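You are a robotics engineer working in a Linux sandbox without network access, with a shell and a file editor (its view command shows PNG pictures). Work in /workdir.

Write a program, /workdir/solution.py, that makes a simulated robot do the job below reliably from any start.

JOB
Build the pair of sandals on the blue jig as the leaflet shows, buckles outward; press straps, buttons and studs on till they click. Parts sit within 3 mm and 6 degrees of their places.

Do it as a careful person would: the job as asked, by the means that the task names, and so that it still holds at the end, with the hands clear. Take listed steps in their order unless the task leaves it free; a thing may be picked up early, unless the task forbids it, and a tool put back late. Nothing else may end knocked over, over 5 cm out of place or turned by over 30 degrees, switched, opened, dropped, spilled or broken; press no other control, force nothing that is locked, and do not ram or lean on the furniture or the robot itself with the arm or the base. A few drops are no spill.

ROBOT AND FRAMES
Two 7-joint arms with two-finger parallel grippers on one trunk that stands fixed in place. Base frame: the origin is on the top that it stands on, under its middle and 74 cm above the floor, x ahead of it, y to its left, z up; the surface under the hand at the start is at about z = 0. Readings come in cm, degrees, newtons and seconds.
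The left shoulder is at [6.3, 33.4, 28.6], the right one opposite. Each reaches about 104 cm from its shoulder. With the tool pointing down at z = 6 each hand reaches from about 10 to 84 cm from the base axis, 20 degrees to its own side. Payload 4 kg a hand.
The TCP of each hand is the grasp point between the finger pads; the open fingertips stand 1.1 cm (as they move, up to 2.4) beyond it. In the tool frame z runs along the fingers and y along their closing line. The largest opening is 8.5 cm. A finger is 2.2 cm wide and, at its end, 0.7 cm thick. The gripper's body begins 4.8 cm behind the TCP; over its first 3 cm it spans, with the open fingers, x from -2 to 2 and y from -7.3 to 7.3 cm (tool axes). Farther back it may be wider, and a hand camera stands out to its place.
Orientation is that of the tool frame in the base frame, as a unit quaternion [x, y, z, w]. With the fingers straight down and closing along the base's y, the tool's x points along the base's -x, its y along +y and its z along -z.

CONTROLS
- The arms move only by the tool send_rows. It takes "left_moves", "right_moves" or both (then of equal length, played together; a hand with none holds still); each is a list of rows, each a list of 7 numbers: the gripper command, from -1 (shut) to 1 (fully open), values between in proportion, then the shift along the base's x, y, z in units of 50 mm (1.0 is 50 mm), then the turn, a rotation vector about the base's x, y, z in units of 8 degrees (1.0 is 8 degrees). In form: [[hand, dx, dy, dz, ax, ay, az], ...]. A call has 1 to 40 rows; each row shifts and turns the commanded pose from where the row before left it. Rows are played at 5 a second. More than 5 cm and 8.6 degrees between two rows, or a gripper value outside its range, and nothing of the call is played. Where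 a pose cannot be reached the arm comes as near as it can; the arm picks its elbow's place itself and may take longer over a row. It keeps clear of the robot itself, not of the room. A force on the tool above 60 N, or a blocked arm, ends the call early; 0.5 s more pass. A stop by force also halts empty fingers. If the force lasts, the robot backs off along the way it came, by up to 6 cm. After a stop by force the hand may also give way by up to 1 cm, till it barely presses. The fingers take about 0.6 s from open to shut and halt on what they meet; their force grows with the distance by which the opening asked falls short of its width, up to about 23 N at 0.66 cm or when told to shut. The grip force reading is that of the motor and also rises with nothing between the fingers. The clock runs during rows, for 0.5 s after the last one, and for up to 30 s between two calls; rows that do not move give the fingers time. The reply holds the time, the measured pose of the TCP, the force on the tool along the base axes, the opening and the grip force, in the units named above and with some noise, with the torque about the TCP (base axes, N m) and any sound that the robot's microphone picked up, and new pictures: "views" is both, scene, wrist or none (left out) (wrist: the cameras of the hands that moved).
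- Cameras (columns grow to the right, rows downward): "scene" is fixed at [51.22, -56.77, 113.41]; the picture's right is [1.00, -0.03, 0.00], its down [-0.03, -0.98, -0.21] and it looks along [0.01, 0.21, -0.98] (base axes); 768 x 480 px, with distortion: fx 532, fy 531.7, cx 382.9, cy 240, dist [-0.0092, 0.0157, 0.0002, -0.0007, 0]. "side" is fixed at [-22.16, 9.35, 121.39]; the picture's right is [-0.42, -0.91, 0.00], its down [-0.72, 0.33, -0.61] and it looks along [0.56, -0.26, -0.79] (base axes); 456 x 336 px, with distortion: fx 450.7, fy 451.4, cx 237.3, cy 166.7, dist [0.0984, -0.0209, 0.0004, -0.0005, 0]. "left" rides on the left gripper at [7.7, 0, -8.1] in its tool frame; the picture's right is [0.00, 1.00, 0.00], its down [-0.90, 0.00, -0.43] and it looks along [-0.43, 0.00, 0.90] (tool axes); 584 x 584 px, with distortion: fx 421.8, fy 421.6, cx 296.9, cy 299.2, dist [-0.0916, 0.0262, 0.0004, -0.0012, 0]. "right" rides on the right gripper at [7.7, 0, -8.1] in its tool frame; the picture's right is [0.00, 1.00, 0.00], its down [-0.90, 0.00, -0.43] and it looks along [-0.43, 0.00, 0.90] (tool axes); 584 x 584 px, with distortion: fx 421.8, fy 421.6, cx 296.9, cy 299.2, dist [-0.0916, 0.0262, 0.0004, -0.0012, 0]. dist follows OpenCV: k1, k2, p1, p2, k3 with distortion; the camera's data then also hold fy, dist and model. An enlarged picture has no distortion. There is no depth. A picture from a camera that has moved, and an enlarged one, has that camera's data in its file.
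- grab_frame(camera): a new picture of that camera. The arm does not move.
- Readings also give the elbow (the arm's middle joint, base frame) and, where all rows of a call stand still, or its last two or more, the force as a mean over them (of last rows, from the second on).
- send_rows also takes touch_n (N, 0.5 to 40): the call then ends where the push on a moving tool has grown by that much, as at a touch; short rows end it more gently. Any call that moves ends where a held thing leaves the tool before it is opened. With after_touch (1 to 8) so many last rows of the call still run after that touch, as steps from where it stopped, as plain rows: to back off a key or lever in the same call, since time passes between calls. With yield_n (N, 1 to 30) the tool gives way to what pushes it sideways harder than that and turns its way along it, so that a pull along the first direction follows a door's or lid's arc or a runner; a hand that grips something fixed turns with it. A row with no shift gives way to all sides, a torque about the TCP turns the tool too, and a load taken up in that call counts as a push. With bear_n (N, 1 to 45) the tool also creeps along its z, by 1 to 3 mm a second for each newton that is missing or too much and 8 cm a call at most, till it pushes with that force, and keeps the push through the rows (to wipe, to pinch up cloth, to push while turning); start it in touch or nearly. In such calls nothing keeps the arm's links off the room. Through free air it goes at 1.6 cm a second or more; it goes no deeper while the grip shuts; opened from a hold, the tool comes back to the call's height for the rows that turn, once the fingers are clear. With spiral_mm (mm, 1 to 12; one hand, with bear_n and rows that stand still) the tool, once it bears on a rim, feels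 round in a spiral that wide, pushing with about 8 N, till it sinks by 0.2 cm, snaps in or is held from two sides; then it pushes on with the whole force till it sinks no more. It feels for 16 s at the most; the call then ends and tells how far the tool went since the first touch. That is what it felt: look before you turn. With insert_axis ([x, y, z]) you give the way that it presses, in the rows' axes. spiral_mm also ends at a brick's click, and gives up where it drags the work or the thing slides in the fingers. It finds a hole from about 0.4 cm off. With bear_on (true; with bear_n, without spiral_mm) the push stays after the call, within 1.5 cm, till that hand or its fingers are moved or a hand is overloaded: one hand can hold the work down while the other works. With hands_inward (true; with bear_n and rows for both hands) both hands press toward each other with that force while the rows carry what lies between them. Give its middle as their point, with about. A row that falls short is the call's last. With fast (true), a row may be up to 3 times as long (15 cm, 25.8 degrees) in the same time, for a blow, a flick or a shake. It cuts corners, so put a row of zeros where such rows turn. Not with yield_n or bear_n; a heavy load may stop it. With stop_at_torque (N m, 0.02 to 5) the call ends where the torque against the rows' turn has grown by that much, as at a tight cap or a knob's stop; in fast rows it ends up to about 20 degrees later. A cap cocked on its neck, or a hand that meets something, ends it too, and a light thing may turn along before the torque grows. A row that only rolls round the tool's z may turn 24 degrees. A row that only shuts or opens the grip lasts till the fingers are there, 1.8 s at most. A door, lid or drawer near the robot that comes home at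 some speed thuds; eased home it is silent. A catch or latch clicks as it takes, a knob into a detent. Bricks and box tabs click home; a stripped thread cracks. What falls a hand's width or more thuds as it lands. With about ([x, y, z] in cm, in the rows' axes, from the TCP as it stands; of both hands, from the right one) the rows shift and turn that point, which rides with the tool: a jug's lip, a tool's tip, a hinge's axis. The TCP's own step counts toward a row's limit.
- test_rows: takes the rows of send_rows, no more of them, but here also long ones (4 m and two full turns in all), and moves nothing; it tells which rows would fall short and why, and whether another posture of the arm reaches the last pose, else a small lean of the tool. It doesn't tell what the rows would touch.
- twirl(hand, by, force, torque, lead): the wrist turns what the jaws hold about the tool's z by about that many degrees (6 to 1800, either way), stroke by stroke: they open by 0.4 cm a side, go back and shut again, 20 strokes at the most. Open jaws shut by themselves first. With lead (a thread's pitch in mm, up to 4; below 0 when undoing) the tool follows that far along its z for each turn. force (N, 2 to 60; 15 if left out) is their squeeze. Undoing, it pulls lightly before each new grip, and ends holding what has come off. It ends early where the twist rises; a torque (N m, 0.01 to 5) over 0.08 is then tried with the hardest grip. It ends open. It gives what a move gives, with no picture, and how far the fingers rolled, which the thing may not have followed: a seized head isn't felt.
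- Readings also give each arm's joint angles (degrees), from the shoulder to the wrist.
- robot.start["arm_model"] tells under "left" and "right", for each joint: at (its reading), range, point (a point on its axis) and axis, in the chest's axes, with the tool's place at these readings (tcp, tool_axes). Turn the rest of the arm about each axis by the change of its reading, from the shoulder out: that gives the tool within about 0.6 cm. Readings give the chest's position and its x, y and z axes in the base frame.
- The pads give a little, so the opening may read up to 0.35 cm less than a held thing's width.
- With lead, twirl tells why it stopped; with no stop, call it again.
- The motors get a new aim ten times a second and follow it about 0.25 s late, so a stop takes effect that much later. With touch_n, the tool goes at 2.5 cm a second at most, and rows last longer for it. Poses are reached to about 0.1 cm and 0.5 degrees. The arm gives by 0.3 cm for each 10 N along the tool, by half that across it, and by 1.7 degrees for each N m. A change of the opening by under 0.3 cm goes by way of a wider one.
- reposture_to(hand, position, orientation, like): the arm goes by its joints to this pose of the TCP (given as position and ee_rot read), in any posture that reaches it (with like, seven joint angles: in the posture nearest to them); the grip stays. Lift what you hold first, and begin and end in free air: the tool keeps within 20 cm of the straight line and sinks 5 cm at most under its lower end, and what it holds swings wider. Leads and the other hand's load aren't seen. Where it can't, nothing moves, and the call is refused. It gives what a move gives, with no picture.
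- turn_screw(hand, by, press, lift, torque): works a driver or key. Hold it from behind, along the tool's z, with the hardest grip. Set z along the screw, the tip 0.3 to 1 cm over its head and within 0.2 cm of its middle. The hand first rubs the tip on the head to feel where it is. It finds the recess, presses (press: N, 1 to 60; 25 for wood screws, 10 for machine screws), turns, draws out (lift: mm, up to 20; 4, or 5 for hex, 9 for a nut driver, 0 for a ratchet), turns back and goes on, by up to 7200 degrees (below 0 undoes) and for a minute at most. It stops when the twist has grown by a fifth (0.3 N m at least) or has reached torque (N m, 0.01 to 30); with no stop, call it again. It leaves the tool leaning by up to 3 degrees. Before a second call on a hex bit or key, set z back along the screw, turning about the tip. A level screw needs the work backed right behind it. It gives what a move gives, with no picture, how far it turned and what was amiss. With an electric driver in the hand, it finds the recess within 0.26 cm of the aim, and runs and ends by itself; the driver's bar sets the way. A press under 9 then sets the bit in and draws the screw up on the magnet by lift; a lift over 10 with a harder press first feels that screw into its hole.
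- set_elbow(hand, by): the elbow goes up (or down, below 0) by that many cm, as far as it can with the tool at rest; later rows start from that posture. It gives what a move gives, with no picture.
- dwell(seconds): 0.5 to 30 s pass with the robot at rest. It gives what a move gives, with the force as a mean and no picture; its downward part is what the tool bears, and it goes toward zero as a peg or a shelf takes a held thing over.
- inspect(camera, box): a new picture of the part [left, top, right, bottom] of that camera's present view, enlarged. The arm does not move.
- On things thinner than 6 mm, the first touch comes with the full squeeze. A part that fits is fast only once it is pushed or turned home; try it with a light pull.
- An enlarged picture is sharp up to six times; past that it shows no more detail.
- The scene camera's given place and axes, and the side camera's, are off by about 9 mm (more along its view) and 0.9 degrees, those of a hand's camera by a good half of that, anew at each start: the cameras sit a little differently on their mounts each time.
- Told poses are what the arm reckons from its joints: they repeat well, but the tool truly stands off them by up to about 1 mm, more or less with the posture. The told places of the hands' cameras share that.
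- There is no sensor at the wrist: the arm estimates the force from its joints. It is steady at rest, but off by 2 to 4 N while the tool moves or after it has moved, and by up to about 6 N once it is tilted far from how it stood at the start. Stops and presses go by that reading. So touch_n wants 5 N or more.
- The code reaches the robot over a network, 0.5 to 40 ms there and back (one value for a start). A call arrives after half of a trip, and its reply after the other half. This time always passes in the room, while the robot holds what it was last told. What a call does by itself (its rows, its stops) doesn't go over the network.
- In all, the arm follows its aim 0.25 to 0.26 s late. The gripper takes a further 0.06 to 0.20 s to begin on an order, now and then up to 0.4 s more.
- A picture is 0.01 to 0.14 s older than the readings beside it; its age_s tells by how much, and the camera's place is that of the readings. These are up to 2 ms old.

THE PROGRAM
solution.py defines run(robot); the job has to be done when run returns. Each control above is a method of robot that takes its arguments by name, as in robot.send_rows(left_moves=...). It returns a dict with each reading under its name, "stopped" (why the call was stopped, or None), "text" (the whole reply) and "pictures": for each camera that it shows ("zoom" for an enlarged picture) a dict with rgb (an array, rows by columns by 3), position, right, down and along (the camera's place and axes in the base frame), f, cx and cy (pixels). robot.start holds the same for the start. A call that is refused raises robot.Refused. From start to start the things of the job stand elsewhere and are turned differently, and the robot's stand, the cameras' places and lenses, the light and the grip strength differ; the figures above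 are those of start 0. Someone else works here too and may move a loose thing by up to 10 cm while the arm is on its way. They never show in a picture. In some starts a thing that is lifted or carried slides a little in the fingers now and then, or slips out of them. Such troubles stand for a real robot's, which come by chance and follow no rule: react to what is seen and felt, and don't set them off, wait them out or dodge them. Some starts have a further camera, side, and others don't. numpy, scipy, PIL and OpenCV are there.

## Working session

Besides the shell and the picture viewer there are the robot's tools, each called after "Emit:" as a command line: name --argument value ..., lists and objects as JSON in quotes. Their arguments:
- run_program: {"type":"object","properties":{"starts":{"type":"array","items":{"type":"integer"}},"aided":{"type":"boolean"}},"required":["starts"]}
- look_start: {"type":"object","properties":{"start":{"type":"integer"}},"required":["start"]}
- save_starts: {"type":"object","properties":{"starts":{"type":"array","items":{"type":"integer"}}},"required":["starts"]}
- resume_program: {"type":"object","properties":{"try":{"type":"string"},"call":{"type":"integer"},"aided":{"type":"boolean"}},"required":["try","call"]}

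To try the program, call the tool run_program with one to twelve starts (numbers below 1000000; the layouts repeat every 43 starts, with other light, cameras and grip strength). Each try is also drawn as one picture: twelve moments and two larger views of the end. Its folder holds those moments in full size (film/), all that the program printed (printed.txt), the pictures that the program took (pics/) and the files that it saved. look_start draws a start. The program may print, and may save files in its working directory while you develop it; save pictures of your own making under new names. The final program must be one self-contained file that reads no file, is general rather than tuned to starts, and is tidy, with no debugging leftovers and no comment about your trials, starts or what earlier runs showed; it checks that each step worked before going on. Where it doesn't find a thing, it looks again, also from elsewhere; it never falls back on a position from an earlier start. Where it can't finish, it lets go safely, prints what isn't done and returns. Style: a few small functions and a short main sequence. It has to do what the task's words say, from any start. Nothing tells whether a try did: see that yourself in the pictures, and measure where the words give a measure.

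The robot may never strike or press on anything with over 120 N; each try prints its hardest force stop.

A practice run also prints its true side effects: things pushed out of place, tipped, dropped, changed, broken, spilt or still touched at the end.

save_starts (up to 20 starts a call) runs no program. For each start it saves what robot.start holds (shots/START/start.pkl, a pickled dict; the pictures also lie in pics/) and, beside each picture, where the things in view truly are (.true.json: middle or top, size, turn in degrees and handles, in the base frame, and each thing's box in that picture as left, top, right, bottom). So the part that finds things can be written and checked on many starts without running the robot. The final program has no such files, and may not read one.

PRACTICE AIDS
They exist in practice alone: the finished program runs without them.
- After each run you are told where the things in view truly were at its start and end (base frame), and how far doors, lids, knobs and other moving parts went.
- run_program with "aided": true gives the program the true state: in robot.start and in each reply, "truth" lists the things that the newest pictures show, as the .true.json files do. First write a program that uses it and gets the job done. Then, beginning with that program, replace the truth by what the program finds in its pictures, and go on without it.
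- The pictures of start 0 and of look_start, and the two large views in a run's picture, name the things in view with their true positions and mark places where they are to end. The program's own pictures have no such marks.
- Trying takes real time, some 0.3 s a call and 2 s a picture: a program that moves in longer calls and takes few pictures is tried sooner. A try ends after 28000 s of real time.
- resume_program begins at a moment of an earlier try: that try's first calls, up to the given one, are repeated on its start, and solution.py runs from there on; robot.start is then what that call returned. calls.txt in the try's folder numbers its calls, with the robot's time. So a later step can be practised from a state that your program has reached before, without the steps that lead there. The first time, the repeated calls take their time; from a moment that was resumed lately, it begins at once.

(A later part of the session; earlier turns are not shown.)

View /workdir/v/m.png

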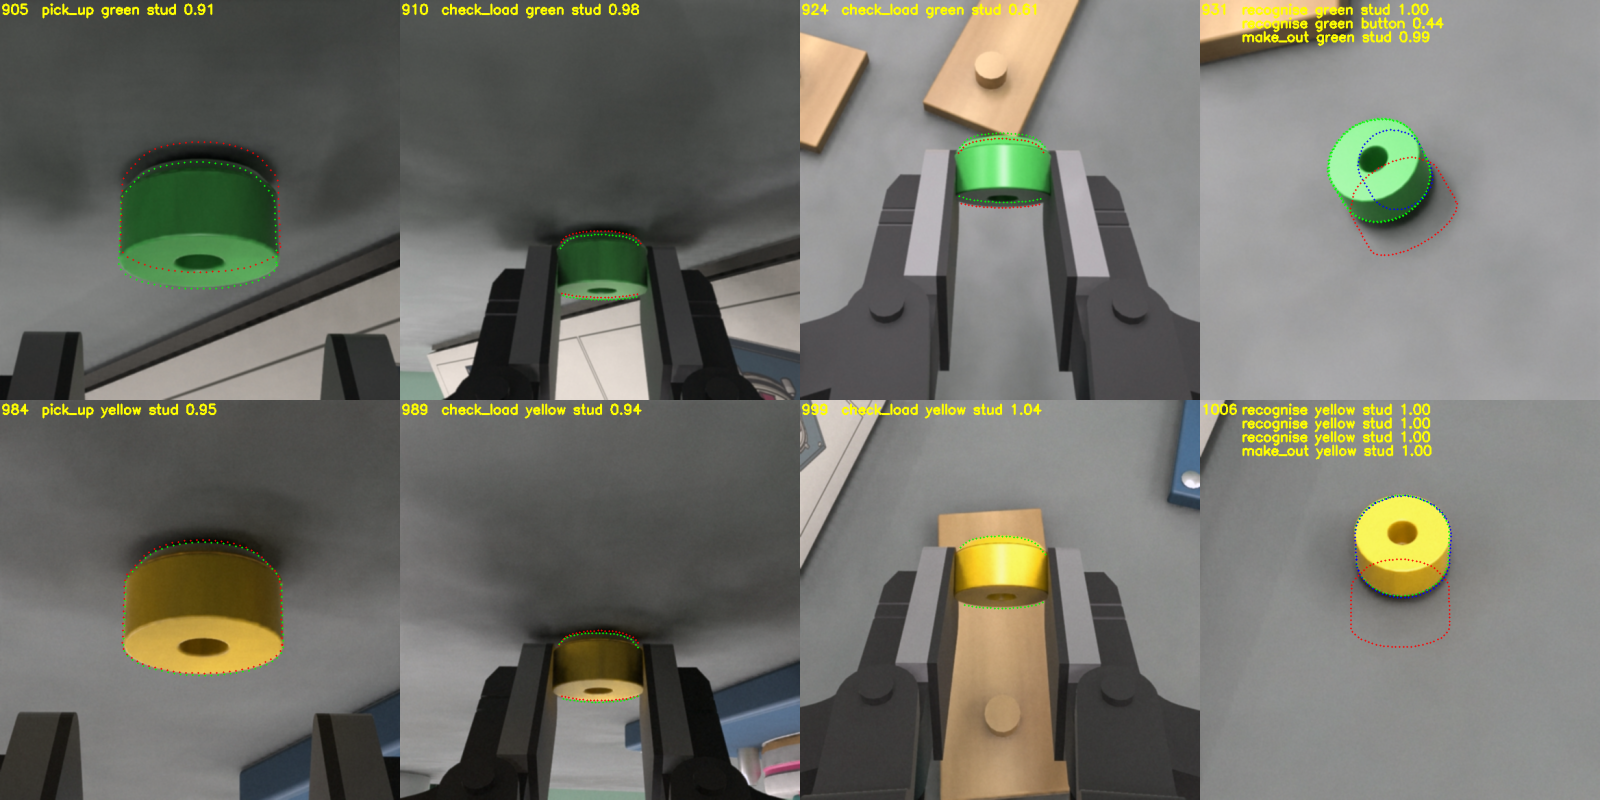

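```bash
cd /workdir && ls && wc -l src/*.py && cat src/a_shapes.py
```

```text
a.txt
b.txt
build.sh
cal20.pkl
core.py
dbg.pkl
ds.pkl
ds3.pkl
e1.py
e10.py
e11.py
e2.py
e3.py
e4.py
e5.py
e6.py
e7.py
e8.py
e9.py
ed.py
ev.py
ins.pkl
jigs.pkl
lg.sh
lib0.py
mc.py
mc.txt
miss.py
mont.py
o1.txt
o2.txt
off.py
pics
reach.py
ref.py
ref2.py
ref3.py
round.pkl
routes0.pkl
routes15.pkl
rp.py
runs
sh2.py
shots
sim.py
slips.pkl
sn.py
solution.py
src
src_012
src_015
src_016
start0
stats.py
t1.py
t10.py
t11.py
t12.py
t13.py
t14.py
t15.py
t16.py
t17.py
t18.py
t19.py
t2.py
t20.py
t21.py
t22.py
t23.py
t24.py
t25.py
t26.py
t27.py
t28.py
t29.py
t3.py
t30.py
t31.py
t32.py
t33.py
t34.py
t35.py
t4.py
t40.py
t41.py
t42.py
t43.py
t44.py
t45.py
t46.py
t47.py
t48.py
t49.py
t5.py
t50.py
t51.py
t52.py
t53.py
t54.py
t55.py
t56.py
t57.py
t58.py
t59.py
t6.py
t60.py
t61.py
t62.py
t63.py
t64.py
t65.py
t7.py
t8.py
t9.py
top.pkl
v
why.py
z_exp.py
  343 src/a_shapes.py
  285 src/b_vision.py
  179 src/c_arm.py
  159 src/d_bench.py
  251 src/e_know.py
  205 src/f_plan.py
  257 src/g_work.py
  121 src/z_dev.py
 1800 total
"""Build a pair of sandals on the blue jig, in the order that the leaflet shows.

Lengths are in cm and angles in degrees. A pose is a 4 x 4 matrix, in the base frame
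unless its name says otherwise.
"""
from contextlib import suppress
from dataclasses import dataclass, field, replace
from functools import cached_property, lru_cache
from itertools import islice, product, takewhile
from operator import itemgetter

import cv2
import numpy as np
from numpy.linalg import inv, norm
from scipy.interpolate import CubicSpline
from scipy.ndimage import gaussian_filter1d
from scipy.optimize import least_squares
from scipy.spatial import KDTree
from scipy.spatial.distance import cdist
from scipy.spatial.transform import Rotation

X, Y, Z = np.eye(3)


class Setback(Exception):
    """A step did not work out as it was tried."""


# ---------------------------------------------------------------- geometry

def frame(shift=(0, 0, 0), turn=(0, 0, 0)):
    """The pose with this origin and this rotation vector."""
    pose = np.eye(4)
    pose[:3, :3] = cv2.Rodrigues(np.radians(turn))[0]
    pose[:3, 3] = shift
    return pose


def apply(pose, points):
    return np.asarray(points) @ pose[:3, :3].T + pose[:3, 3]


def origin(pose):
    return pose[:3, 3]


def turn_of(pose):
    return Rotation.from_matrix(pose[:3, :3]).as_rotvec(degrees=True)


def lean(pose):
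    """How far a pose's z axis is from pointing straight up."""
    return np.degrees(np.arccos(np.clip(pose[2, 2], -1, 1)))


def slant(pose):
    """How far a pose's z axis is from pointing straight down."""
    return 180 - lean(pose)


def underside(thing):
    return thing.corners[:, 2].min()


def raised(pose, height):
    return frame(height * Z) @ pose


def unit(vectors):
    return vectors / (norm(vectors, axis=-1, keepdims=True) + 1e-12)


def heading(angle):
    return np.array([np.cos(np.radians(angle)), np.sin(np.radians(angle)), 0])


def block(low, high):
    return np.array(list(product(*zip(low, high))), float)


def circle(radius, centre, count=32):
    return np.array([centre + radius * heading(a) for a in np.arange(count) * 360 / count])


def lathe(*profile):
    """The corners of a round body, from pairs of radius and height."""
    return np.vstack([circle(radius, height * Z) for radius, height in profile])


def smooth_loop(points, height, count):
    points = np.vstack([points, points[:1]])
    run = np.r_[0, np.cumsum(norm(np.diff(points, axis=0), axis=1))]
    spline = CubicSpline(run, points, bc_type='periodic')
    return np.c_[spline(np.linspace(0, run[-1], count, endpoint=False)), np.full(count, height)]


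# ---------------------------------------------------------------- the parts

@dataclass
class Grip:
    """Where the fingers take a part, in the part's own frame."""
    point: tuple            # midway between the spots that the pads bear on
    angle: float            # heading of the closing line
    width: float
    depth: float            # how far below the point the fingertips reach
    span: float = 0.0       # over what length the pads have to bear
    risk: float = 0.0       # a cost for grips that are second choice
    mounts: bool = True     # False: good only for bringing the part nearer
    leans: tuple = (0, 181)     # how far the part may be tipped over


@dataclass(eq=False)
class Shape:
    """A kind of thing. Its frame lies under it, y toward the toe, x outward on the right foot."""
    name: str
    colour: str
    solids: list                # convex pieces, as their corners
    rims: np.ndarray = None     # edges of a flat top; without them the silhouette is used
    grips: list = field(default_factory=list)
    period: float = 360         # a turn by this much changes nothing
    levels: tuple = (0.0,)      # heights at which it is laid out
    buckle: np.ndarray = None
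    under_edge: tuple = None    # radii just on and just off the flat underside of a round part

    @cached_property
    def corners(self):
        return np.vstack(self.solids)

    @cached_property
    def centre(self):
        return (self.corners.min(0) + self.corners.max(0)) / 2

    @cached_property
    def size(self):
        return np.ptp(self.corners, axis=0)

    @cached_property
    def boxes(self):
        """Low and high corners of boxes that cover the thing and the space under it as it is laid out."""
        pieces = [self.corners] if self.rims is None else self.solids
        return np.array([[piece.min(0) - self.levels[0] * Z, piece.max(0)] for piece in pieces])

    @cached_property
    def mirrored(self):
        flip = np.array([-1, 1, 1])
        return replace(
            self, name=self.name.replace('right', 'left'),
            solids=[solid * flip for solid in self.solids],
            rims=None if self.rims is None else self.rims * np.r_[flip, flip, 1],
            grips=[replace(g, point=g.point * flip, angle=-g.angle) for g in self.grips],
            buckle=None if self.buckle is None else self.buckle * flip)


def rim(loop, wall=0.0, offset=0.0):
    """Rows of point, outward normal and depth of like-coloured wall; holes run clockwise."""
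    outward = unit(np.cross(np.roll(loop, -1, 0) - np.roll(loop, 1, 0), Z))
    return np.c_[loop + offset * outward, outward, np.full(len(loop), wall)]


def oblong(centre, width, length, spacing):
    corners = centre + np.array([[1, -1, 0], [1, 1, 0], [-1, 1, 0], [-1, -1, 0]]) * [width / 2, length / 2, 0]
    return np.vstack([np.linspace(a, b, round(norm(b - a) / spacing), endpoint=False)
                      for a, b in zip(corners, np.roll(corners, -1, 0))])


def slabs(loop):
    """Convex slices of the body under a flat outline."""
    cuts = loop[:, 1].max() * np.sin(np.radians(range(-90, 91, 20)))
    tops = [loop[(loop[:, 1] > a - 0.2) & (loop[:, 1] < b + 0.2)] for a, b in zip(cuts, cuts[1:])]
    return [np.vstack([top, top * [1, 1, 0]]) for top in tops]


def section(centre, across, along, width, thickness=0.35, bevel=0.09):
    """The bevelled cross-section of a strap."""
    return np.array([centre + i * (thickness / 2 - a) * across + j * (width / 2 - b) * along
                     for i, j, (a, b) in product((1, -1), (1, -1), ((bevel, 0), (0, bevel)))])


def band(path, along, width):
    across = unit(np.cross(np.gradient(path, axis=0), along))
    cuts = [section(point, normal, along, width) for point, normal in zip(path, across)]
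    return [np.vstack(pair) for pair in zip(cuts, cuts[1:])]


def leg(foot, across, along, width, height):
    return np.vstack([section(foot, across, along, width - 0.18, 0.18, 0.04),
                      section(foot + 0.25 * Z, across, along, width),
                      section(foot + height * Z, across, along, width)])


def leg_grips(foot, height):
    """Pinches on either leg of a strap that has fallen over."""
    return [Grip(side * foot + height * Z, angle, width, 0.5, risk=250, mounts=False, leans=(45, 135))
            for side in (1, -1) for angle, width in ((0, 0.4), (90, 1.5))]


def half_oval(power):
    angle = np.linspace(0, np.pi, 19)
    radius = (abs(np.cos(angle)) ** power + np.sin(angle) ** power) ** (-1 / power)
    return radius * np.cos(angle), radius * np.sin(angle)


JIG_LINE = np.array([
    [0.09, -8.59], [1.61, -8.28], [2.64, -7.29], [3.13, -5.2], [3.12, -2.8], [3.34, -0.41], [3.81, 1.99],
    [4.01, 3.82], [3.58, 6.1], [2.59, 7.97], [1.03, 8.99], [-0.65, 9.23], [-2.28, 8.56], [-3.34, 6.9],
    [-3.69, 4.71], [-3.48, 2.62], [-2.92, 0.22], [-2.76, -2.19], [-2.84, -4.89], [-2.5, -7.12], [-1.45, -8.26]])
SOLE_LINE = np.array([
    [-0.15, -9.02], [1.43, -8.71], [2.49, -7.68], [2.97, -5.55], [2.97, -3.14], [3.19, -0.76], [3.68, 1.64],
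    [3.88, 3.47], [3.5, 5.77], [2.53, 7.67], [0.97, 8.76], [-0.76, 9.01], [-2.45, 8.34], [-3.5, 6.62],
    [-3.85, 4.42], [-3.64, 2.33], [-3.08, -0.08], [-2.94, -2.49], [-3.03, -5.19], [-2.75, -7.43], [-1.72, -8.65]])
BED_LINE = np.array([
    [-0.05, -8.05], [1.17, -7.76], [1.8, -6.91], [2.02, -5.4], [2.03, -3.4], [2.18, -1.2], [2.56, 0.71],
    [2.98, 3.2], [2.66, 5.48], [1.85, 7.05], [0.8, 7.83], [-0.6, 8.05], [-1.8, 7.55], [-2.52, 6.29],
    [-2.83, 4.3], [-2.59, 2.3], [-2.05, 0.11], [-1.91, -2.2], [-2.0, -4.6], [-1.97, -6.6], [-1.35, -7.72]])
SLOTS = [(-3.236, 4.518), (3.252, 3.694), (-2.412, -0.274), (2.496, -1.095), (-2.433, -4.824), (2.388, -5.341)]
POCKET = np.array([-0.005, -5.87, 0])


def jig_shape():
    line = smooth_loop(JIG_LINE + [6, 0], 1.0, 90)
    rims = [rim(loop[::way], offset=-0.118) for loop in (line, line * [-1, 1, 1]) for way in (1, -1)]
    rims.append(rim(oblong([0, 0.25, 0.86], 24.6, 22.6, 1.5), wall=0.86))
    return Shape('jig', 'blue', [block((-12.3, -11.05, 0), (12.3, 11.55, 1.0))], np.vstack(rims))


def sole_shape():
    loop = smooth_loop(SOLE_LINE, 1.7, 200)
    slots = [oblong([x, y, 1.7], 0.46, 1.6, 0.12) for x, y in SLOTS] + [oblong([-0.035, -8.381, 1.7], 1.3, 0.46, 0.12)]
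    rims = np.vstack([rim(loop - 0.05 * Z)] + [rim(slot[::-1]) for slot in slots])
    grips = [Grip((0.02, y, 1.15), 0, 6.1, 0.55) for y in (-3, -4.3)]
    grips.append(Grip((0, 3.95, 1.15), -7, 7.8, 0.55, risk=150, mounts=False))
    grips += [replace(grip, point=grip.point + 0.3 * Z, depth=0.25, risk=grip.risk + 120) for grip in grips]
    return Shape('right sole', 'white', slabs(loop), rims, grips)


def footbed_shape():
    loop = smooth_loop(BED_LINE, 0.6, 240)
    x, y = loop[:, 0], loop[:, 1]
    loop[:, 0] = np.clip(x, np.where(y < 0.85, -2.01, x), np.where(y < 0, 2.19, np.inf))
    holes = circle(1.19, POCKET + 0.6 * Z, 48), circle(0.37, [-0.24, 6.51, 0.6], 16)
    rims = np.vstack([rim(loop, 0.6)] + [rim(hole[::-1], 0.6) for hole in holes])
    grips = [Grip((0.04, -3.4, 0.45), 0, 4.15, 0.3), Grip((0.07, 3.75, 0.45), -9, 5.9, 0.3, risk=100, mounts=False)]
    return Shape('right footbed', 'teal', slabs(loop), rims, grips, levels=(1.7, 0.0))


def arch_shape(name, half_span, crown, post):
    x, z = half_oval(2.66)
    x, z = np.r_[1, x, -1], np.r_[1.35, 1.73 + (crown - 1.73) * z, 1.35]
    foot = np.array([half_span, -0.405, 0])
    solids = band(np.outer(x, foot) + np.outer(z, Z), Y, 1.8)
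    solids += [leg(foot, X, Y, 1.48, 1.35), leg(-foot, X, Y, 1.48, 1.35), lathe((0.7, crown), (0.7, crown + 0.25)),
               lathe((0.24, crown + 0.25), (0.24, post - 0.2), (0.17, post))]
    skew = np.degrees(np.arctan2(foot[1], foot[0]))
    grips = [Grip((0.14, 0, 1.95), 0, 2 * half_span + 0.61, 0.65),
             Grip((0, 0, crown - 0.1), 90 + skew, 1.8, 0.7, risk=20, mounts=False)]
    grips += [Grip((0, 0, crown + 0.7), a, 0.48, 0.25, risk=150, mounts=False, leans=(0, 30)) for a in range(0, 180, 6)]
    return Shape(name, 'pink', solids, grips=grips + leg_grips(foot, 0.3), buckle=foot + [0.25, 0, 1.95])


def heel_shape():
    x, y = half_oval(2.14)
    foot, back = np.array([2.42, -0.26, 0]), np.array([-0.015, -3.3, 0])
    path = np.vstack([foot + 0.75 * Y, np.c_[2.41 * x, -0.64 - 2.66 * y, 0 * x], 0.75 * Y - foot]) + 4.4 * Z
    solids = band(path, Z, 1.6) + [leg(foot, X, Y, 1.48, 4.4), leg(-foot, X, Y, 1.48, 4.4), leg(back, Y, X, 1.18, 4.4)]
    grips = [Grip((0.14, -0.2, 4.4), 0, 5.44, 1.6)]
    grips += [Grip(path[k], 10 - 10 * k, 0.5, 0.6, risk=100, mounts=False) for k in (6, 8, 10, 12, 14, 16, 19)]
    return Shape('right heel strap', 'pink', solids, grips=grips + leg_grips(foot, 1.6), buckle=foot + [0.25, 0, 4.4])


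def flower_shape(name, colour, radius):
    reach, petal, profile = 0.635 * radius, 0.365 * radius, ((0.94, 0), (1, 0.12), (1, 0.35), (0.9, 0.5))
    solids = [np.vstack([circle(k * petal, k * reach * heading(a) + z * Z) for k, z in profile]) for a in range(0, 360, 60)]
    grips = [Grip(0.2 * Z, a, 1.83 * radius + 0.05, 0.22, reach + 0.3) for a in (30, 90, 150)]
    grips += [Grip(0.2 * Z, a, 2 * radius, 0.22, risk=120) for a in (0, 60, 120)]
    return Shape(name, colour, solids + [lathe((reach, 0), (reach, 0.5))], grips=grips, period=60, levels=(1.7, 0.0),
                 under_edge=(0.92 * radius, 0.965 * radius))


def round_shape(name, colour, grip_height, under_edge, profile):
    width = 2 * max(radius for radius, _ in profile)
    grips = [Grip(grip_height * Z, a, width, 0.25) for a in range(0, 180, 15)]
    return Shape(name, colour, [lathe(*profile)], grips=grips, period=30, under_edge=under_edge)


def cap_shape(name, colour, radius):
    profile = (radius, 0), (radius, 0.85), (0.83 * radius, 1.08), (0.3 * radius, 1.21)
    return round_shape(name, colour, 0.55, (0.42, 0.2), profile)


def pair(shape):
    return shape.mirrored, shape


WALL = Shape('wall', 'green', [block((-150, 0, -50), (150, 30, 150))], rim(oblong([0, 50, 0], 100, 100, 3))[-31:-1])
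LEAFLET = Shape('leaflet', 'white', [block((-22.3, 0, -18), (22.3, 31, 0))], rim(oblong([0, 15.5, 0], 44.6, 31, 3)))
JIG = jig_shape()
SOLES = pair(sole_shape())
CUSHION = round_shape('heel cushion', 'amber', 1.0, (0.9, 1.02), ((1.0, 0), (1.105, 0.25), (1.105, 1.13), (0.5, 1.29)))
FOOTBEDS = pair(footbed_shape())
HEEL_STRAPS = pair(heel_shape())
MIDDLE_STRAPS = pair(arch_shape('right middle strap', 2.465, 5.77, 6.7))
TOE_STRAPS = pair(arch_shape('right toe strap', 3.255, 4.27, 6.2))
ARCHES = MIDDLE_STRAPS + TOE_STRAPS
LARGE_FLOWER = flower_shape('large flower', 'white', 1.7)
SMALL_FLOWER = flower_shape('small flower', 'purple', 1.2)
BUTTONS = cap_shape('yellow button', 'amber', 0.7), cap_shape('green button', 'green', 0.7)
STUDS = cap_shape('yellow stud', 'amber', 1.0), cap_shape('green stud', 'green', 1.0)
PARTS = [*SOLES, CUSHION, *FOOTBEDS, *HEEL_STRAPS, *MIDDLE_STRAPS, *TOE_STRAPS,
         LARGE_FLOWER, SMALL_FLOWER, *BUTTONS, *STUDS]


@dataclass(eq=False)
class Thing:
    shape: Shape
    pose: np.ndarray
    support: float = 0.0        # the share of its edges that were found where they belong
    examined: bool = False

    @property
    def credible(self):
        """Whether it fits well enough to count as found."""
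        return self.support > (0.4 if self.shape.buckle is not None else 0.55 if self.shape.period == 360 else 0.66)

    @property
    def certain(self):
        """Whether it fits so well that nothing else needs to be tried."""
        return self.support > {360: 0.65, 60: 0.78, 30: 0.9}[self.shape.period]

    @property
    def centre(self):
        return apply(self.pose, self.shape.centre)

    @property
    def corners(self):
        return apply(self.pose, self.shape.corners)

    def turned(self, turn):
        return replace(self, pose=frame(self.centre, turn) @ frame(-self.centre) @ self.pose)

    def leaning(self, angle):
        return self.turned((lean(self.pose) - angle) * unit(np.cross(self.pose[:3, 2], Z)))
```

```bash
cd /workdir && cat src/b_vision.py
```

```text
# ---------------------------------------------------------------- seeing

CAMERA_MOUNT = frame((7.7, 0, -8.1), -25.5 * Y) @ frame(turn=90 * Z)
ON_TABLE, ANYHOW = (2, 2, 0, 0, 0, 20), (1, 1, 1, 15, 15, 15)
HUES = {'pink': (312, 358), 'amber': (20, 72), 'green': (95, 152),
        'teal': (156, 188), 'blue': (192, 230), 'purple': (248, 304)}


def sample(image, pixels):
    """The image's values at these pixels; NaN outside of it."""
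    grid = pixels.reshape(len(pixels), -1, 2).astype(np.float32)
    values = cv2.remap(image, grid, None, cv2.INTER_LINEAR, borderValue=np.nan)
    return values.reshape(pixels.shape[:-1] + image.shape[2:])


def paint(image, pixels, value):
    hull = cv2.convexHull(np.clip(16 * pixels, -3e5, 3e5).round().astype(np.int32))
    cv2.fillConvexPoly(image, hull, float(value), shift=4)


def bulges(mask, scale):
    """The round swellings of a mask that are about as large as a button, even where they touch something larger."""
    depth = cv2.distanceTransform(mask, cv2.DIST_L2, cv2.DIST_MASK_PRECISE)
    peaks = depth >= cv2.dilate(depth, np.ones((2 * int(scale / 8) + 1,) * 2))
    discs = np.zeros_like(mask)
    for row, column in np.argwhere(peaks & (depth > 0.5 * scale) & (depth < 1.4 * scale)).tolist():
        cv2.circle(discs, (column, row), int(depth[row, column]), 1, -1)
    return discs


def colour_gains(rgb):
    """Factors that make the table grey."""
    pixels = rgb[::4, ::4].reshape(-1, 3) + 1.0
    pixels = pixels[(pixels.max(1) > 70) & (pixels.max(1) < 240)]
    dullness = pixels.min(1) / pixels.max(1)
    grey = np.median(unit(pixels[dullness >= np.median(dullness)]), axis=0)
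    return grey.mean() / grey


class View:
    """An undistorted picture, the pose of its camera and the fingers that stand before it."""

    def __init__(self, picture, arm=None):
        rgb = np.asarray(picture['rgb'])
        self.gains = arm.gains if arm and arm.gains is not None else colour_gains(rgb)
        self.rgb = cv2.GaussianBlur((rgb * self.gains / 255).astype(np.float32), (0, 0), 0.8)
        self.focal = picture['f']
        self.middle = np.array([picture['cx'], picture['cy']]) - 0.5
        axes = np.array([picture['right'], picture['down'], picture['along']], float).T
        self.tool = frame(np.add(picture['position'], arm.offset if arm else 0), turn_of(axes)) @ inv(CAMERA_MOUNT)
        self.fingers = [apply(self.tool, piece) for piece in finger_blocks(arm.gap)] if arm else []
        self.arm, self.channels = arm, {}

    @property
    def pose(self):
        return self.tool @ (self.arm.mount if self.arm else CAMERA_MOUNT)

    def project(self, points):
        local = apply(inv(self.pose), points)
        return self.middle + self.focal * local[..., :2] / np.maximum(local[..., 2:], 0.5)

    def on_level(self, pixels, height):
        rays = np.insert((pixels - self.middle) / self.focal, 2, 1, axis=-1) @ self.pose[:3, :3].T
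        return origin(self.pose) + rays * (height - self.pose[2, 3]) / np.minimum(rays[..., 2:], -0.01)

    def scale(self, point):
        """Pixels to the cm at this point."""
        return self.focal / max(apply(inv(self.pose), point)[2], 1)

    def blank(self, value=0):
        return np.full(self.rgb.shape[:2], value, np.float32)

    def channel(self, colour):
        """How much each pixel has this colour, from 0 to 1."""
        if colour not in self.channels:
            hue, saturation, value = cv2.split(cv2.cvtColor(self.rgb, cv2.COLOR_RGB2HSV))
            if colour == 'white':
                share = value * np.clip(1.1 - 2 * saturation, 0, 1)
                share = np.clip(share / np.percentile(share, 99.7), 0, 1)
            else:
                low, high = HUES[colour]
                off = abs((hue - (low + high) / 2 + 180) % 360 - 180) - (high - low) / 2
                share = (np.clip(0.5 - off / 8, 0, 1) * np.clip((saturation - 0.08) / 0.55, 0, 1)
                         * np.clip(saturation * value / 0.06 - 0.5, 0, 1))
            self.channels[colour] = share.astype(np.float32)
        return self.channels[colour]


class Sight:
    """A view in one colour, with what the fingers and the other things hide in it."""

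    def __init__(self, view, colour, others=()):
        self.view, self.colour, self.image = view, colour, view.channel(colour)
        self.height, self.alike = view.blank(-9), view.blank()
        pieces = [(apply(thing.pose, solid), thing.shape.colour) for thing in others for solid in thing.shape.solids]
        for piece, tint in sorted(pieces, key=lambda entry: entry[0][:, 2].max()):
            pixels = view.project(piece)
            paint(self.height, pixels, piece[:, 2].max())
            paint(self.alike, pixels, tint == colour)
        for finger in view.fingers:
            paint(self.height, view.project(finger), 99)
        self.height, self.alike = (cv2.dilate(image, np.ones((7, 7))) for image in (self.height, self.alike))

    def rim_points(self, thing):
        rims = thing.shape.rims
        points, outward = apply(thing.pose, rims[:, :3]), rims[:, 3:6] @ thing.pose[:3, :3].T
        wall_shows = ((origin(self.view.pose) - points) * outward).sum(1) > 0
        points = points - np.outer(rims[:, 6] * wall_shows, thing.pose[:3, 2])
        ahead = points + 0.01 * np.cross(outward, thing.pose[:3, 2])
        return points, unit(self.view.project(ahead) - self.view.project(points))[:, ::-1] * [1, -1]

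    def silhouette_points(self, thing):
        own, points, normals = self.view.blank(-99), [], []
        spacing = max(1.5, 0.08 * self.view.scale(thing.centre))
        for piece in sorted((apply(thing.pose, solid) for solid in thing.shape.solids), key=lambda p: p[:, 2].max()):
            pixels = self.view.project(piece)
            paint(own, pixels, piece[:, 2].max())
            ring = cv2.convexHull(pixels.astype(np.float32), returnPoints=False)[:, 0]
            ring = np.r_[ring, ring[0]]
            sides = np.diff(pixels[ring], axis=0)
            run = np.r_[0, np.cumsum(norm(sides, axis=1))]
            index, part = np.divmod(np.interp(np.arange(0, run[-1], spacing), run, np.arange(len(run))), 1)
            index, part = index.astype(int), part[:, None]
            points.append(piece[ring[index]] * (1 - part) + piece[ring[index + 1]] * part)
            normals.append(unit(sides[index])[:, ::-1] * [1, -1])
        points, normals = np.vstack(points), np.vstack(normals)
        outer = sample(own - self.height, self.view.project(points) + 1.5 * normals) < -0.01
        return points[outer], normals[outer]

    def contour(self, thing):
        """The points of the thing's outline that should show, and their normals in the picture."""
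        points, normals = self.silhouette_points(thing) if thing.shape.rims is None else self.rim_points(thing)
        if len(points) == 0:
            return points, normals
        pixels = self.view.project(points) + 2 * normals
        shows = (sample(self.height, pixels) < points[:, 2] + 0.1) & (sample(self.alike, pixels) < 0.5)
        return points[shows], normals[shows]

    def edges(self, thing, reach):
        """Outline points, for each the plane from the camera through the nearest edge, and if there is one."""
        points, normals = self.contour(thing)
        if len(points) == 0:
            return points, points, np.zeros(0, bool)
        view = self.view
        reach = max(reach * view.scale(thing.centre), 3)
        step = max(reach / 20, 0.7)
        offsets = step * np.arange(-22, 23)
        pixels = view.project(points)
        profiles = sample(self.image, pixels[:, None] + normals[:, None] * offsets[:, None])
        fall = np.nan_to_num(-gaussian_filter1d(profiles, max(1, 1.3 / step), order=1)) * max(1, 1.5 / step)
        peaks = (fall[:, 1:-1] >= fall[:, :-2]) & (fall[:, 1:-1] > fall[:, 2:]) & (abs(offsets[1:-1]) <= reach)
        merit = np.minimum(fall[:, 1:-1], 0.12) * (peaks & (fall[:, 1:-1] > 0.03)) / (1 + 2 * (offsets[1:-1] / reach) ** 2)
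        rows, best = np.arange(len(points)), merit.argmax(1) + 1
        before, at, after = (fall[rows, best + k] for k in (-1, 0, 1))
        shift = offsets[best] + step * np.clip((before - after) / (2 * (before - 2 * at + after) - 1e-9), -1, 1)
        found = (pixels + normals * shift[:, None] - view.middle) / view.focal
        planes = unit(np.c_[normals, -(normals * found).sum(1)]) @ view.pose[:3, :3].T
        return points, planes, merit.max(1) > 0

    def support(self, thing):
        """The share of the thing's outline at which the picture has an edge."""
        tolerance = max(0.05, 1.0 / self.view.scale(thing.centre))
        points, planes, found = self.edges(thing, 2 * tolerance)
        near = abs(((points - origin(self.view.pose)) * planes).sum(1)) < tolerance
        return (found & near).sum() / max(len(points), 12)

    def masks(self):
        """Ways to pick out the pixels of the colour that no known thing explains."""
        unexplained = (self.view.rgb.max(2) > 0.28) & (self.alike < 0.5) & (self.height < 99)
        faint = np.uint8(unexplained & (self.image > (0.78 if self.colour == 'white' else 0.38)))
        if self.colour in ('amber', 'green'):       # wood, cloth and felt have these too
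            scale = self.view.scale(self.view.on_level(np.array(faint.shape) / 2, 1))
            return [faint, faint & (self.image > 0.85), bulges(faint, scale)]
        return [faint]

    def blobs(self, *masks):
        """The patches in these masks, or else in all: mask, middle pixel and area in cm²."""
        for mask in masks or self.masks():
            count, labels, stats, middles = cv2.connectedComponentsWithStats(mask)
            for k in range(1, count):
                area = stats[k, cv2.CC_STAT_AREA] / self.view.scale(self.view.on_level(middles[k], 1)) ** 2
                if area > 0.6 and stats[k, cv2.CC_STAT_AREA] > 25:
                    yield (labels == k).astype(np.float32), middles[k], area


def fit(thing, sights, slack, reach, axes=np.eye(4)):
    """The thing, moved till its outline lies on the edges in the pictures.

    slack tells how far it is likely to be off: along the given axes, then about them.
    A seventh unknown lets the outline swell or shrink a little, as light and colour make it seem to.
    """
    pivot = frame(thing.centre, turn_of(axes))
    start, twist = inv(pivot) @ thing.pose, np.zeros(7)
    stiffness = 1 / (np.r_[slack, 0.03] + 1e-4) ** 2
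    for span in np.geomspace(reach, 0.1, 6):
        normal, pull = np.diag(stiffness), -stiffness * twist
        for sight in sights:
            points, planes, found = sight.edges(thing, span)
            misses = ((points - origin(sight.view.pose)) * planes).sum(1) + twist[6]
            levers = np.radians(np.cross(points - thing.centre, planes))
            slopes = np.c_[planes @ axes[:3, :3], levers @ axes[:3, :3], np.ones(len(points))]
            blur = max(span / 3, 0.7 / sight.view.scale(thing.centre))
            weights = found / (1 + (misses / blur) ** 2) * 3e4 / max(len(points), 30)
            normal += slopes.T * weights @ slopes
            pull -= slopes.T * weights @ misses
        twist += np.linalg.solve(normal, pull)
        thing = replace(thing, pose=pivot @ frame(twist[:3], twist[3:6]) @ start)
    return replace(thing, support=min(sight.support(thing) for sight in sights))


def fit_both(thing, sights, slack, reach):
    """A fit to several views, whose support allows for small errors in the cameras' places."""
    thing = fit(thing, sights, slack, reach)
    return replace(thing, support=min(fit(thing, [sight], (0.05, 0.05, 0, 0, 0, 0), 0.12).support for sight in sights))


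def overlay(view, shape, lie, mask, middle):
    """The shape laid over a patch as it lies in this pose, and how well it covers the patch."""
    thing = Thing(shape, lie)
    thing.pose = frame(view.on_level(middle, thing.centre[2]) - thing.centre) @ lie
    zoom = 56 / (norm(shape.size) * view.scale(thing.centre))
    warp = np.c_[zoom * np.eye(2), 48 - zoom * middle]
    patch, stencil = cv2.warpAffine(mask, warp, (96, 96)), np.zeros((64, 64), np.float32)
    pixels = 32 + zoom * (view.project(thing.corners) - middle)
    for piece in np.split(pixels, np.cumsum([len(solid) for solid in shape.solids])[:-1]):
        paint(stencil, piece, 1)
    _, shared, _, corner = cv2.minMaxLoc(cv2.matchTemplate(patch, stencil, cv2.TM_CCORR))
    spot = view.on_level(middle + (np.array(corner) - 16) / zoom, thing.centre[2])
    return Thing(shape, frame(spot - thing.centre) @ thing.pose, shared / (patch.sum() + stencil.sum() - shared))


def best_of(things, count):
    return sorted(things, key=lambda thing: -thing.support)[:count]


def recognise(sight, shapes):
    """For each patch in a sight, the upright thing of these shapes that explains it best."""
    for mask, middle, area in sight.blobs():
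        guesses = []
        for shape in shapes:
            for level in shape.levels if 0.04 < area / norm(shape.size) ** 2 < 0.75 else ():
                turns = range(0, 180 if shape in ARCHES else shape.period, 10 if shape.period > 30 else 30)
                ring = [overlay(sight.view, shape, frame(level * Z, a * Z), mask, middle) for a in turns]
                guesses += [b for a, b, c in zip(np.roll(ring, 1), ring, np.roll(ring, -1))
                            if b.support >= max(a.support, c.support, 0.2)]
        guesses = best_of(guesses, 8)
        fits = [fit(guess, [sight], ON_TABLE, norm(guess.shape.size) / 16)
                for guess in guesses if guess.support > max(0.75 * guesses[0].support, 0.35)]
        if guesses:
            yield max(fits or guesses, key=lambda t: t.support - 0.15 * abs(t.pose[2, 3] - t.shape.levels[0]))


def crossing(views, points):
    """Where the rays from the views' cameras through these points come nearest to each other."""
    eyes = [origin(view.pose) for view in views]
    across = [np.eye(3) - np.outer(ray, ray) for ray in unit(np.subtract(points, eyes))]
    return np.linalg.lstsq(sum(across), sum(a @ eye for a, eye in zip(across, eyes)), rcond=None)[0]


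def all_lies(shape):
    """A coarse choice of the ways in which a thing may lie after a fall."""
    for tip in (0, 45, 90, 135, 180) if shape.rims is None else (0, 20):
        for spin in range(0, 180 if shape in ARCHES else shape.period, 45) if tip % 180 else [0]:
            for yaw in range(0, 360 if tip % 180 else shape.period, 20):
                yield frame(turn=yaw * Z) @ frame(turn=tip * X) @ frame(turn=spin * Z)


def recognise_fallen(sights, masks, shapes):
    """Things that might explain the chief patch in a mask of each sight, however high and askew they lie."""
    views, largest = [sight.view for sight in sights], max(norm(shape.size) for shape in shapes) ** 2
    patches = [max((blob for blob in sight.blobs(mask) if blob[2] < largest), key=itemgetter(2), default=None)
               for sight, mask in zip(sights, masks)]

    def laid(thing):
        both = [overlay(view, thing.shape, thing.pose, *patch[:2]) for view, patch in zip(views, patches)]
        shift = np.clip(crossing(views, [one.centre for one in both]) - both[0].centre, -8, 8)
        return Thing(thing.shape, frame(shift) @ both[0].pose, np.mean([one.support for one in both]))

    guesses = [laid(Thing(shape, lie)) for shape in shapes if None not in patches for lie in all_lies(shape)]
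    for count, step in (24, 16), (12, 8):
        turns = step * np.vstack([np.zeros(3), np.eye(3), -np.eye(3), unit(block((-1, -1, -1), (1, 1, 1)))])
        guesses = [best_of([laid(guess.turned(turn)) for turn in turns], 1)[0] for guess in best_of(guesses, count)]
    return [fit(guess, sights, ANYHOW, norm(guess.shape.size) / 14) for guess in guesses]
```

```bash
cd /workdir && cat src/c_arm.py
```

```text
# ---------------------------------------------------------------- the arms

UPPER_ARM, FOREARM, HAND = 42.08, 31.43, 30.95
JOINT_LOW = np.array([-105, -40, -180, 8, -165, -113, -168])
JOINT_HIGH = np.array([105, 115, 180, 142, 165, 113, 168])
REST = np.array([0, 0, 0, 62, 0, 110, 0])
STAGE = np.array([25, 40, 25, 60, 20, 40, 45])      # how far the joints go at a time with a load
WIDE_OPEN = 8.5


def fingertip(gap):
    """How far the fingertips stand beyond the TCP."""
    return np.sqrt(5.75 ** 2 - (gap / 2 - 0.55) ** 2) - 3.3


def finger_blocks(gap):
    """Pads, their backing and the knuckles, in the tool frame."""
    tip, inner = fingertip(gap), gap / 2
    one = [block((-1.1, inner, tip - 3.75), (1.1, inner + 0.7, tip)),
           block((-1.1, inner + 0.3, tip - 4.2), (1.1, inner + 1.4, tip - 0.65)),
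           block((-1.9, inner + 0.3, -7.8), (1.9, inner + 3.1, tip - 4.2))]
    return one + [piece * [1, -1, 1] for piece in one]


@lru_cache(maxsize=None)
def hand_points(gap):
    """Points all over the hand, in the tool frame, and the room that each wants around it."""
    body = [block((-2, -6.3, -9.5), (2, 6.3, -4.8)), block((-5.2, -3.8, -17), (4, 3.8, -8)),
            block((6.4, -2.2, -11.3), (9.8, 2.2, -8)), block((4, -4.5, -16.3), (7.8, 4.5, -13.5))]
    rows = []
    for pieces, spacing, room in ((finger_blocks(gap), 1.2, 0.3), (body, 2.5, 0.8)):
        for piece in pieces:
            ticks = [np.linspace(a, b, int((b - a) / spacing) + 2) for a, b in zip(piece.min(0), piece.max(0))]
            rows += [(*point, room) for point in product(*ticks)]
    return np.array(rows)


class Arm:
    """One arm with its gripper and camera."""

    def __init__(self, robot, name):
        self.robot, self.name, self.reply = robot, name, robot.start
        side = 1 if name == 'left' else -1
        self.signs = np.array([-side, 1, side, 1, side, 1, side])
        self.shoulder = np.array([6, 33 * side, 28.57])
        self.lens = robot.start['pictures'][name]
        self.offset = origin(self.tool) - origin(View(self.lens).tool)
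        self.mount, self.gains = CAMERA_MOUNT, None
        self.aim, self.opening = self.tool, WIDE_OPEN       # as last commanded
        self.berth = -12 * side                             # the first joint's angle while it waits
        self.load = None                                    # the held part, in the tool frame
        self.clicks = 0                                     # joints heard to snap, less those heard to pop

    def reading(self, key):
        return np.array(self.reply[f'{self.name}_{key}'], float)

    @property
    def tool(self):
        return frame(self.reading('position'), Rotation.from_quat(self.reading('ee_rot')).as_rotvec(degrees=True))

    @property
    def gap(self):
        return float(np.clip(self.reading('finger_gap'), 0, WIDE_OPEN))

    @property
    def joints(self):
        return self.reading('joint angles') * self.signs

    @property
    def parked(self):
        """The raised posture in which the arm waits."""
        return np.r_[self.berth, REST[1:6], np.clip(self.joints[6], -150, 150)]

    @property
    def empty(self):
        return self.gap < 0.15 or 'left the tool' in str(self.reply['stopped'])

    def posture(self, tool):
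        """The joint angles for a tool pose with the elbow up, or None where it is out of reach."""
        wrist = apply(tool, -HAND * Z) - self.shoulder
        bend = np.arccos(np.clip((wrist @ wrist - UPPER_ARM ** 2 - FOREARM ** 2) / (2 * UPPER_ARM * FOREARM), -1, 1))
        pitch = np.arccos(unit(wrist)[2]) - np.arctan2(FOREARM * np.sin(bend), UPPER_ARM + FOREARM * np.cos(bend))
        swing, pitch, bend = np.degrees([np.arctan2(wrist[1], wrist[0]), pitch, bend])
        rest = frame(turn=-(pitch + bend) * Y) @ frame(turn=-swing * Z) @ tool
        twist, nod, roll = np.degrees([np.arctan2(rest[1, 2], rest[0, 2]), np.arccos(np.clip(rest[2, 2], -1, 1)),
                                       np.arctan2(-rest[2, 1], rest[2, 0])])
        if abs(twist) > 110:
            twist, nod, roll = twist % 360 - 180, -nod, roll % 360 - 180
        joints = np.array([swing, pitch, 0, bend, twist, nod, roll])
        return joints if np.all((joints > JOINT_LOW) & (joints < JOINT_HIGH)) else None

    def skeleton(self, joints):
        """The tool pose at these joint angles, and balls (place, radius) that cover the links."""
        link, places = frame(self.shoulder), [self.shoulder * [1, 1, 0], self.shoulder]
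        for k, length in enumerate((UPPER_ARM, FOREARM, HAND / 2)):
            link = link @ frame(turn=joints[2 * k] * Z) @ frame(turn=joints[2 * k + 1] * Y) @ frame(length * Z)
            places.append(origin(link))
        balls = np.vstack([np.linspace(a, b, 8) for a, b in zip(places, places[1:])])
        return link @ frame(HAND / 2 * Z, (joints[6] + 180) * Z), np.c_[balls, np.repeat([5, 6.5, 6, 5], 8)]

    def note(self, reply, aim):
        """Take in the reply to a move; True if the move ran to its end."""
        self.reply, heard = reply, str(reply.get('heard', ''))
        arrived = not reply['stopped'] and 'out of reach' not in reply['text']
        self.aim = aim if arrived else self.tool
        self.clicks += heard.count('snap') - heard.count('pop')
        if self.load and self.empty:
            raise Setback(f'the {self.load.shape.name} slipped out of the fingers')
        return arrived

    def swing(self, joints, halvings=1):
        """Go by the joints to this posture."""
        tool, _ = self.skeleton(joints)
        try:
            reply = self.robot.reposture_to(
                hand=self.name, position=origin(tool).tolist(), like=(joints * self.signs).tolist(),
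                orientation=Rotation.from_matrix(tool[:3, :3]).as_quat().tolist())
            if not self.note(reply, tool):
                raise Setback(f'the {self.name} arm met something')
        except self.robot.Refused as refusal:
            if halvings == 0:
                raise Setback(f'the {self.name} arm finds no way') from refusal
            for stop in (self.joints + joints) / 2, joints:
                self.swing(stop, halvings - 1)

    def slide(self, *goals, pace=2.0, **options):
        """Go straight from one tool pose to the next, by at most pace cm a row; True if nothing stopped it."""
        steps = []
        for start, goal in zip((self.aim, *goals), goals):
            way = np.r_[origin(goal) - origin(start), turn_of(goal @ inv(start))]
            count = int(max(norm(way[:3]) / pace, norm(way[3:]) / 7)) + 1
            steps += [way / count / [5, 5, 5, 8, 8, 8]] * count
        rows = np.insert(steps + [np.zeros(6)], 0, 2 * self.opening / WIDE_OPEN - 1, axis=1).tolist()
        return all(self.note(self.robot.send_rows(**{f'{self.name}_moves': rows[k:k + 40]}, **options), goals[-1])
                   for k in range(0, len(rows), 40))

    def glide(self, joints):
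        """Go slowly to a posture, in short stages, as the elbow drifts sideways during rows."""
        way = np.linspace(self.joints, joints, 2 * int((abs(joints - self.joints) / STAGE).max()) + 3)
        for halfway, stop in zip(way[1::2], way[2::2]):
            self.slide(self.skeleton(halfway)[0], self.skeleton(stop)[0])
            self.swing(stop)

    def lower(self, depth, touch):
        """Go slowly straight down, till the push has grown by touch newtons."""
        start = self.aim
        self.slide(raised(start, -depth), pace=0.15, touch_n=touch)
        if "row's line" in str(self.reply['stopped']):
            self.aim = raised(start, (self.tool - start)[2, 3])

    def press(self, done, limit):
        """Push down little by little till done() or the push reaches the limit, then ease off."""
        for _ in range(16):
            if done() or self.reading('contact_force')[2] > limit:
                break
            self.lower(0.09, 20)
        self.ease_off()

    def ease_off(self):
        self.slide(raised(self.aim, (self.tool - self.aim)[2, 3]))

    def open_to(self, opening):
        self.opening = min(opening, WIDE_OPEN)
        self.slide(self.aim)

    def picture(self, point, width):
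        """A view from the hand's camera of about this width around a point."""
        lens, side = self.lens, len(self.lens['rgb'])
        local = apply(inv(self.tool @ self.mount), point)
        ray = local[:2] / local[2]
        middle = [lens['cx'], lens['cy']] + lens['f'] * ray * (1 + lens['dist'][0] * min(ray @ ray, 1))
        size = int(np.clip(lens['f'] * width / local[2], side / 6, side))
        left, top = np.clip(middle - size / 2, 0, side - size).astype(int).tolist()
        reply = self.robot.inspect(camera=self.name, box=[left, top, left + size, top + size])
        view = View(reply['pictures']['zoom'], self)
        self.gains = view.gains
        return view
```

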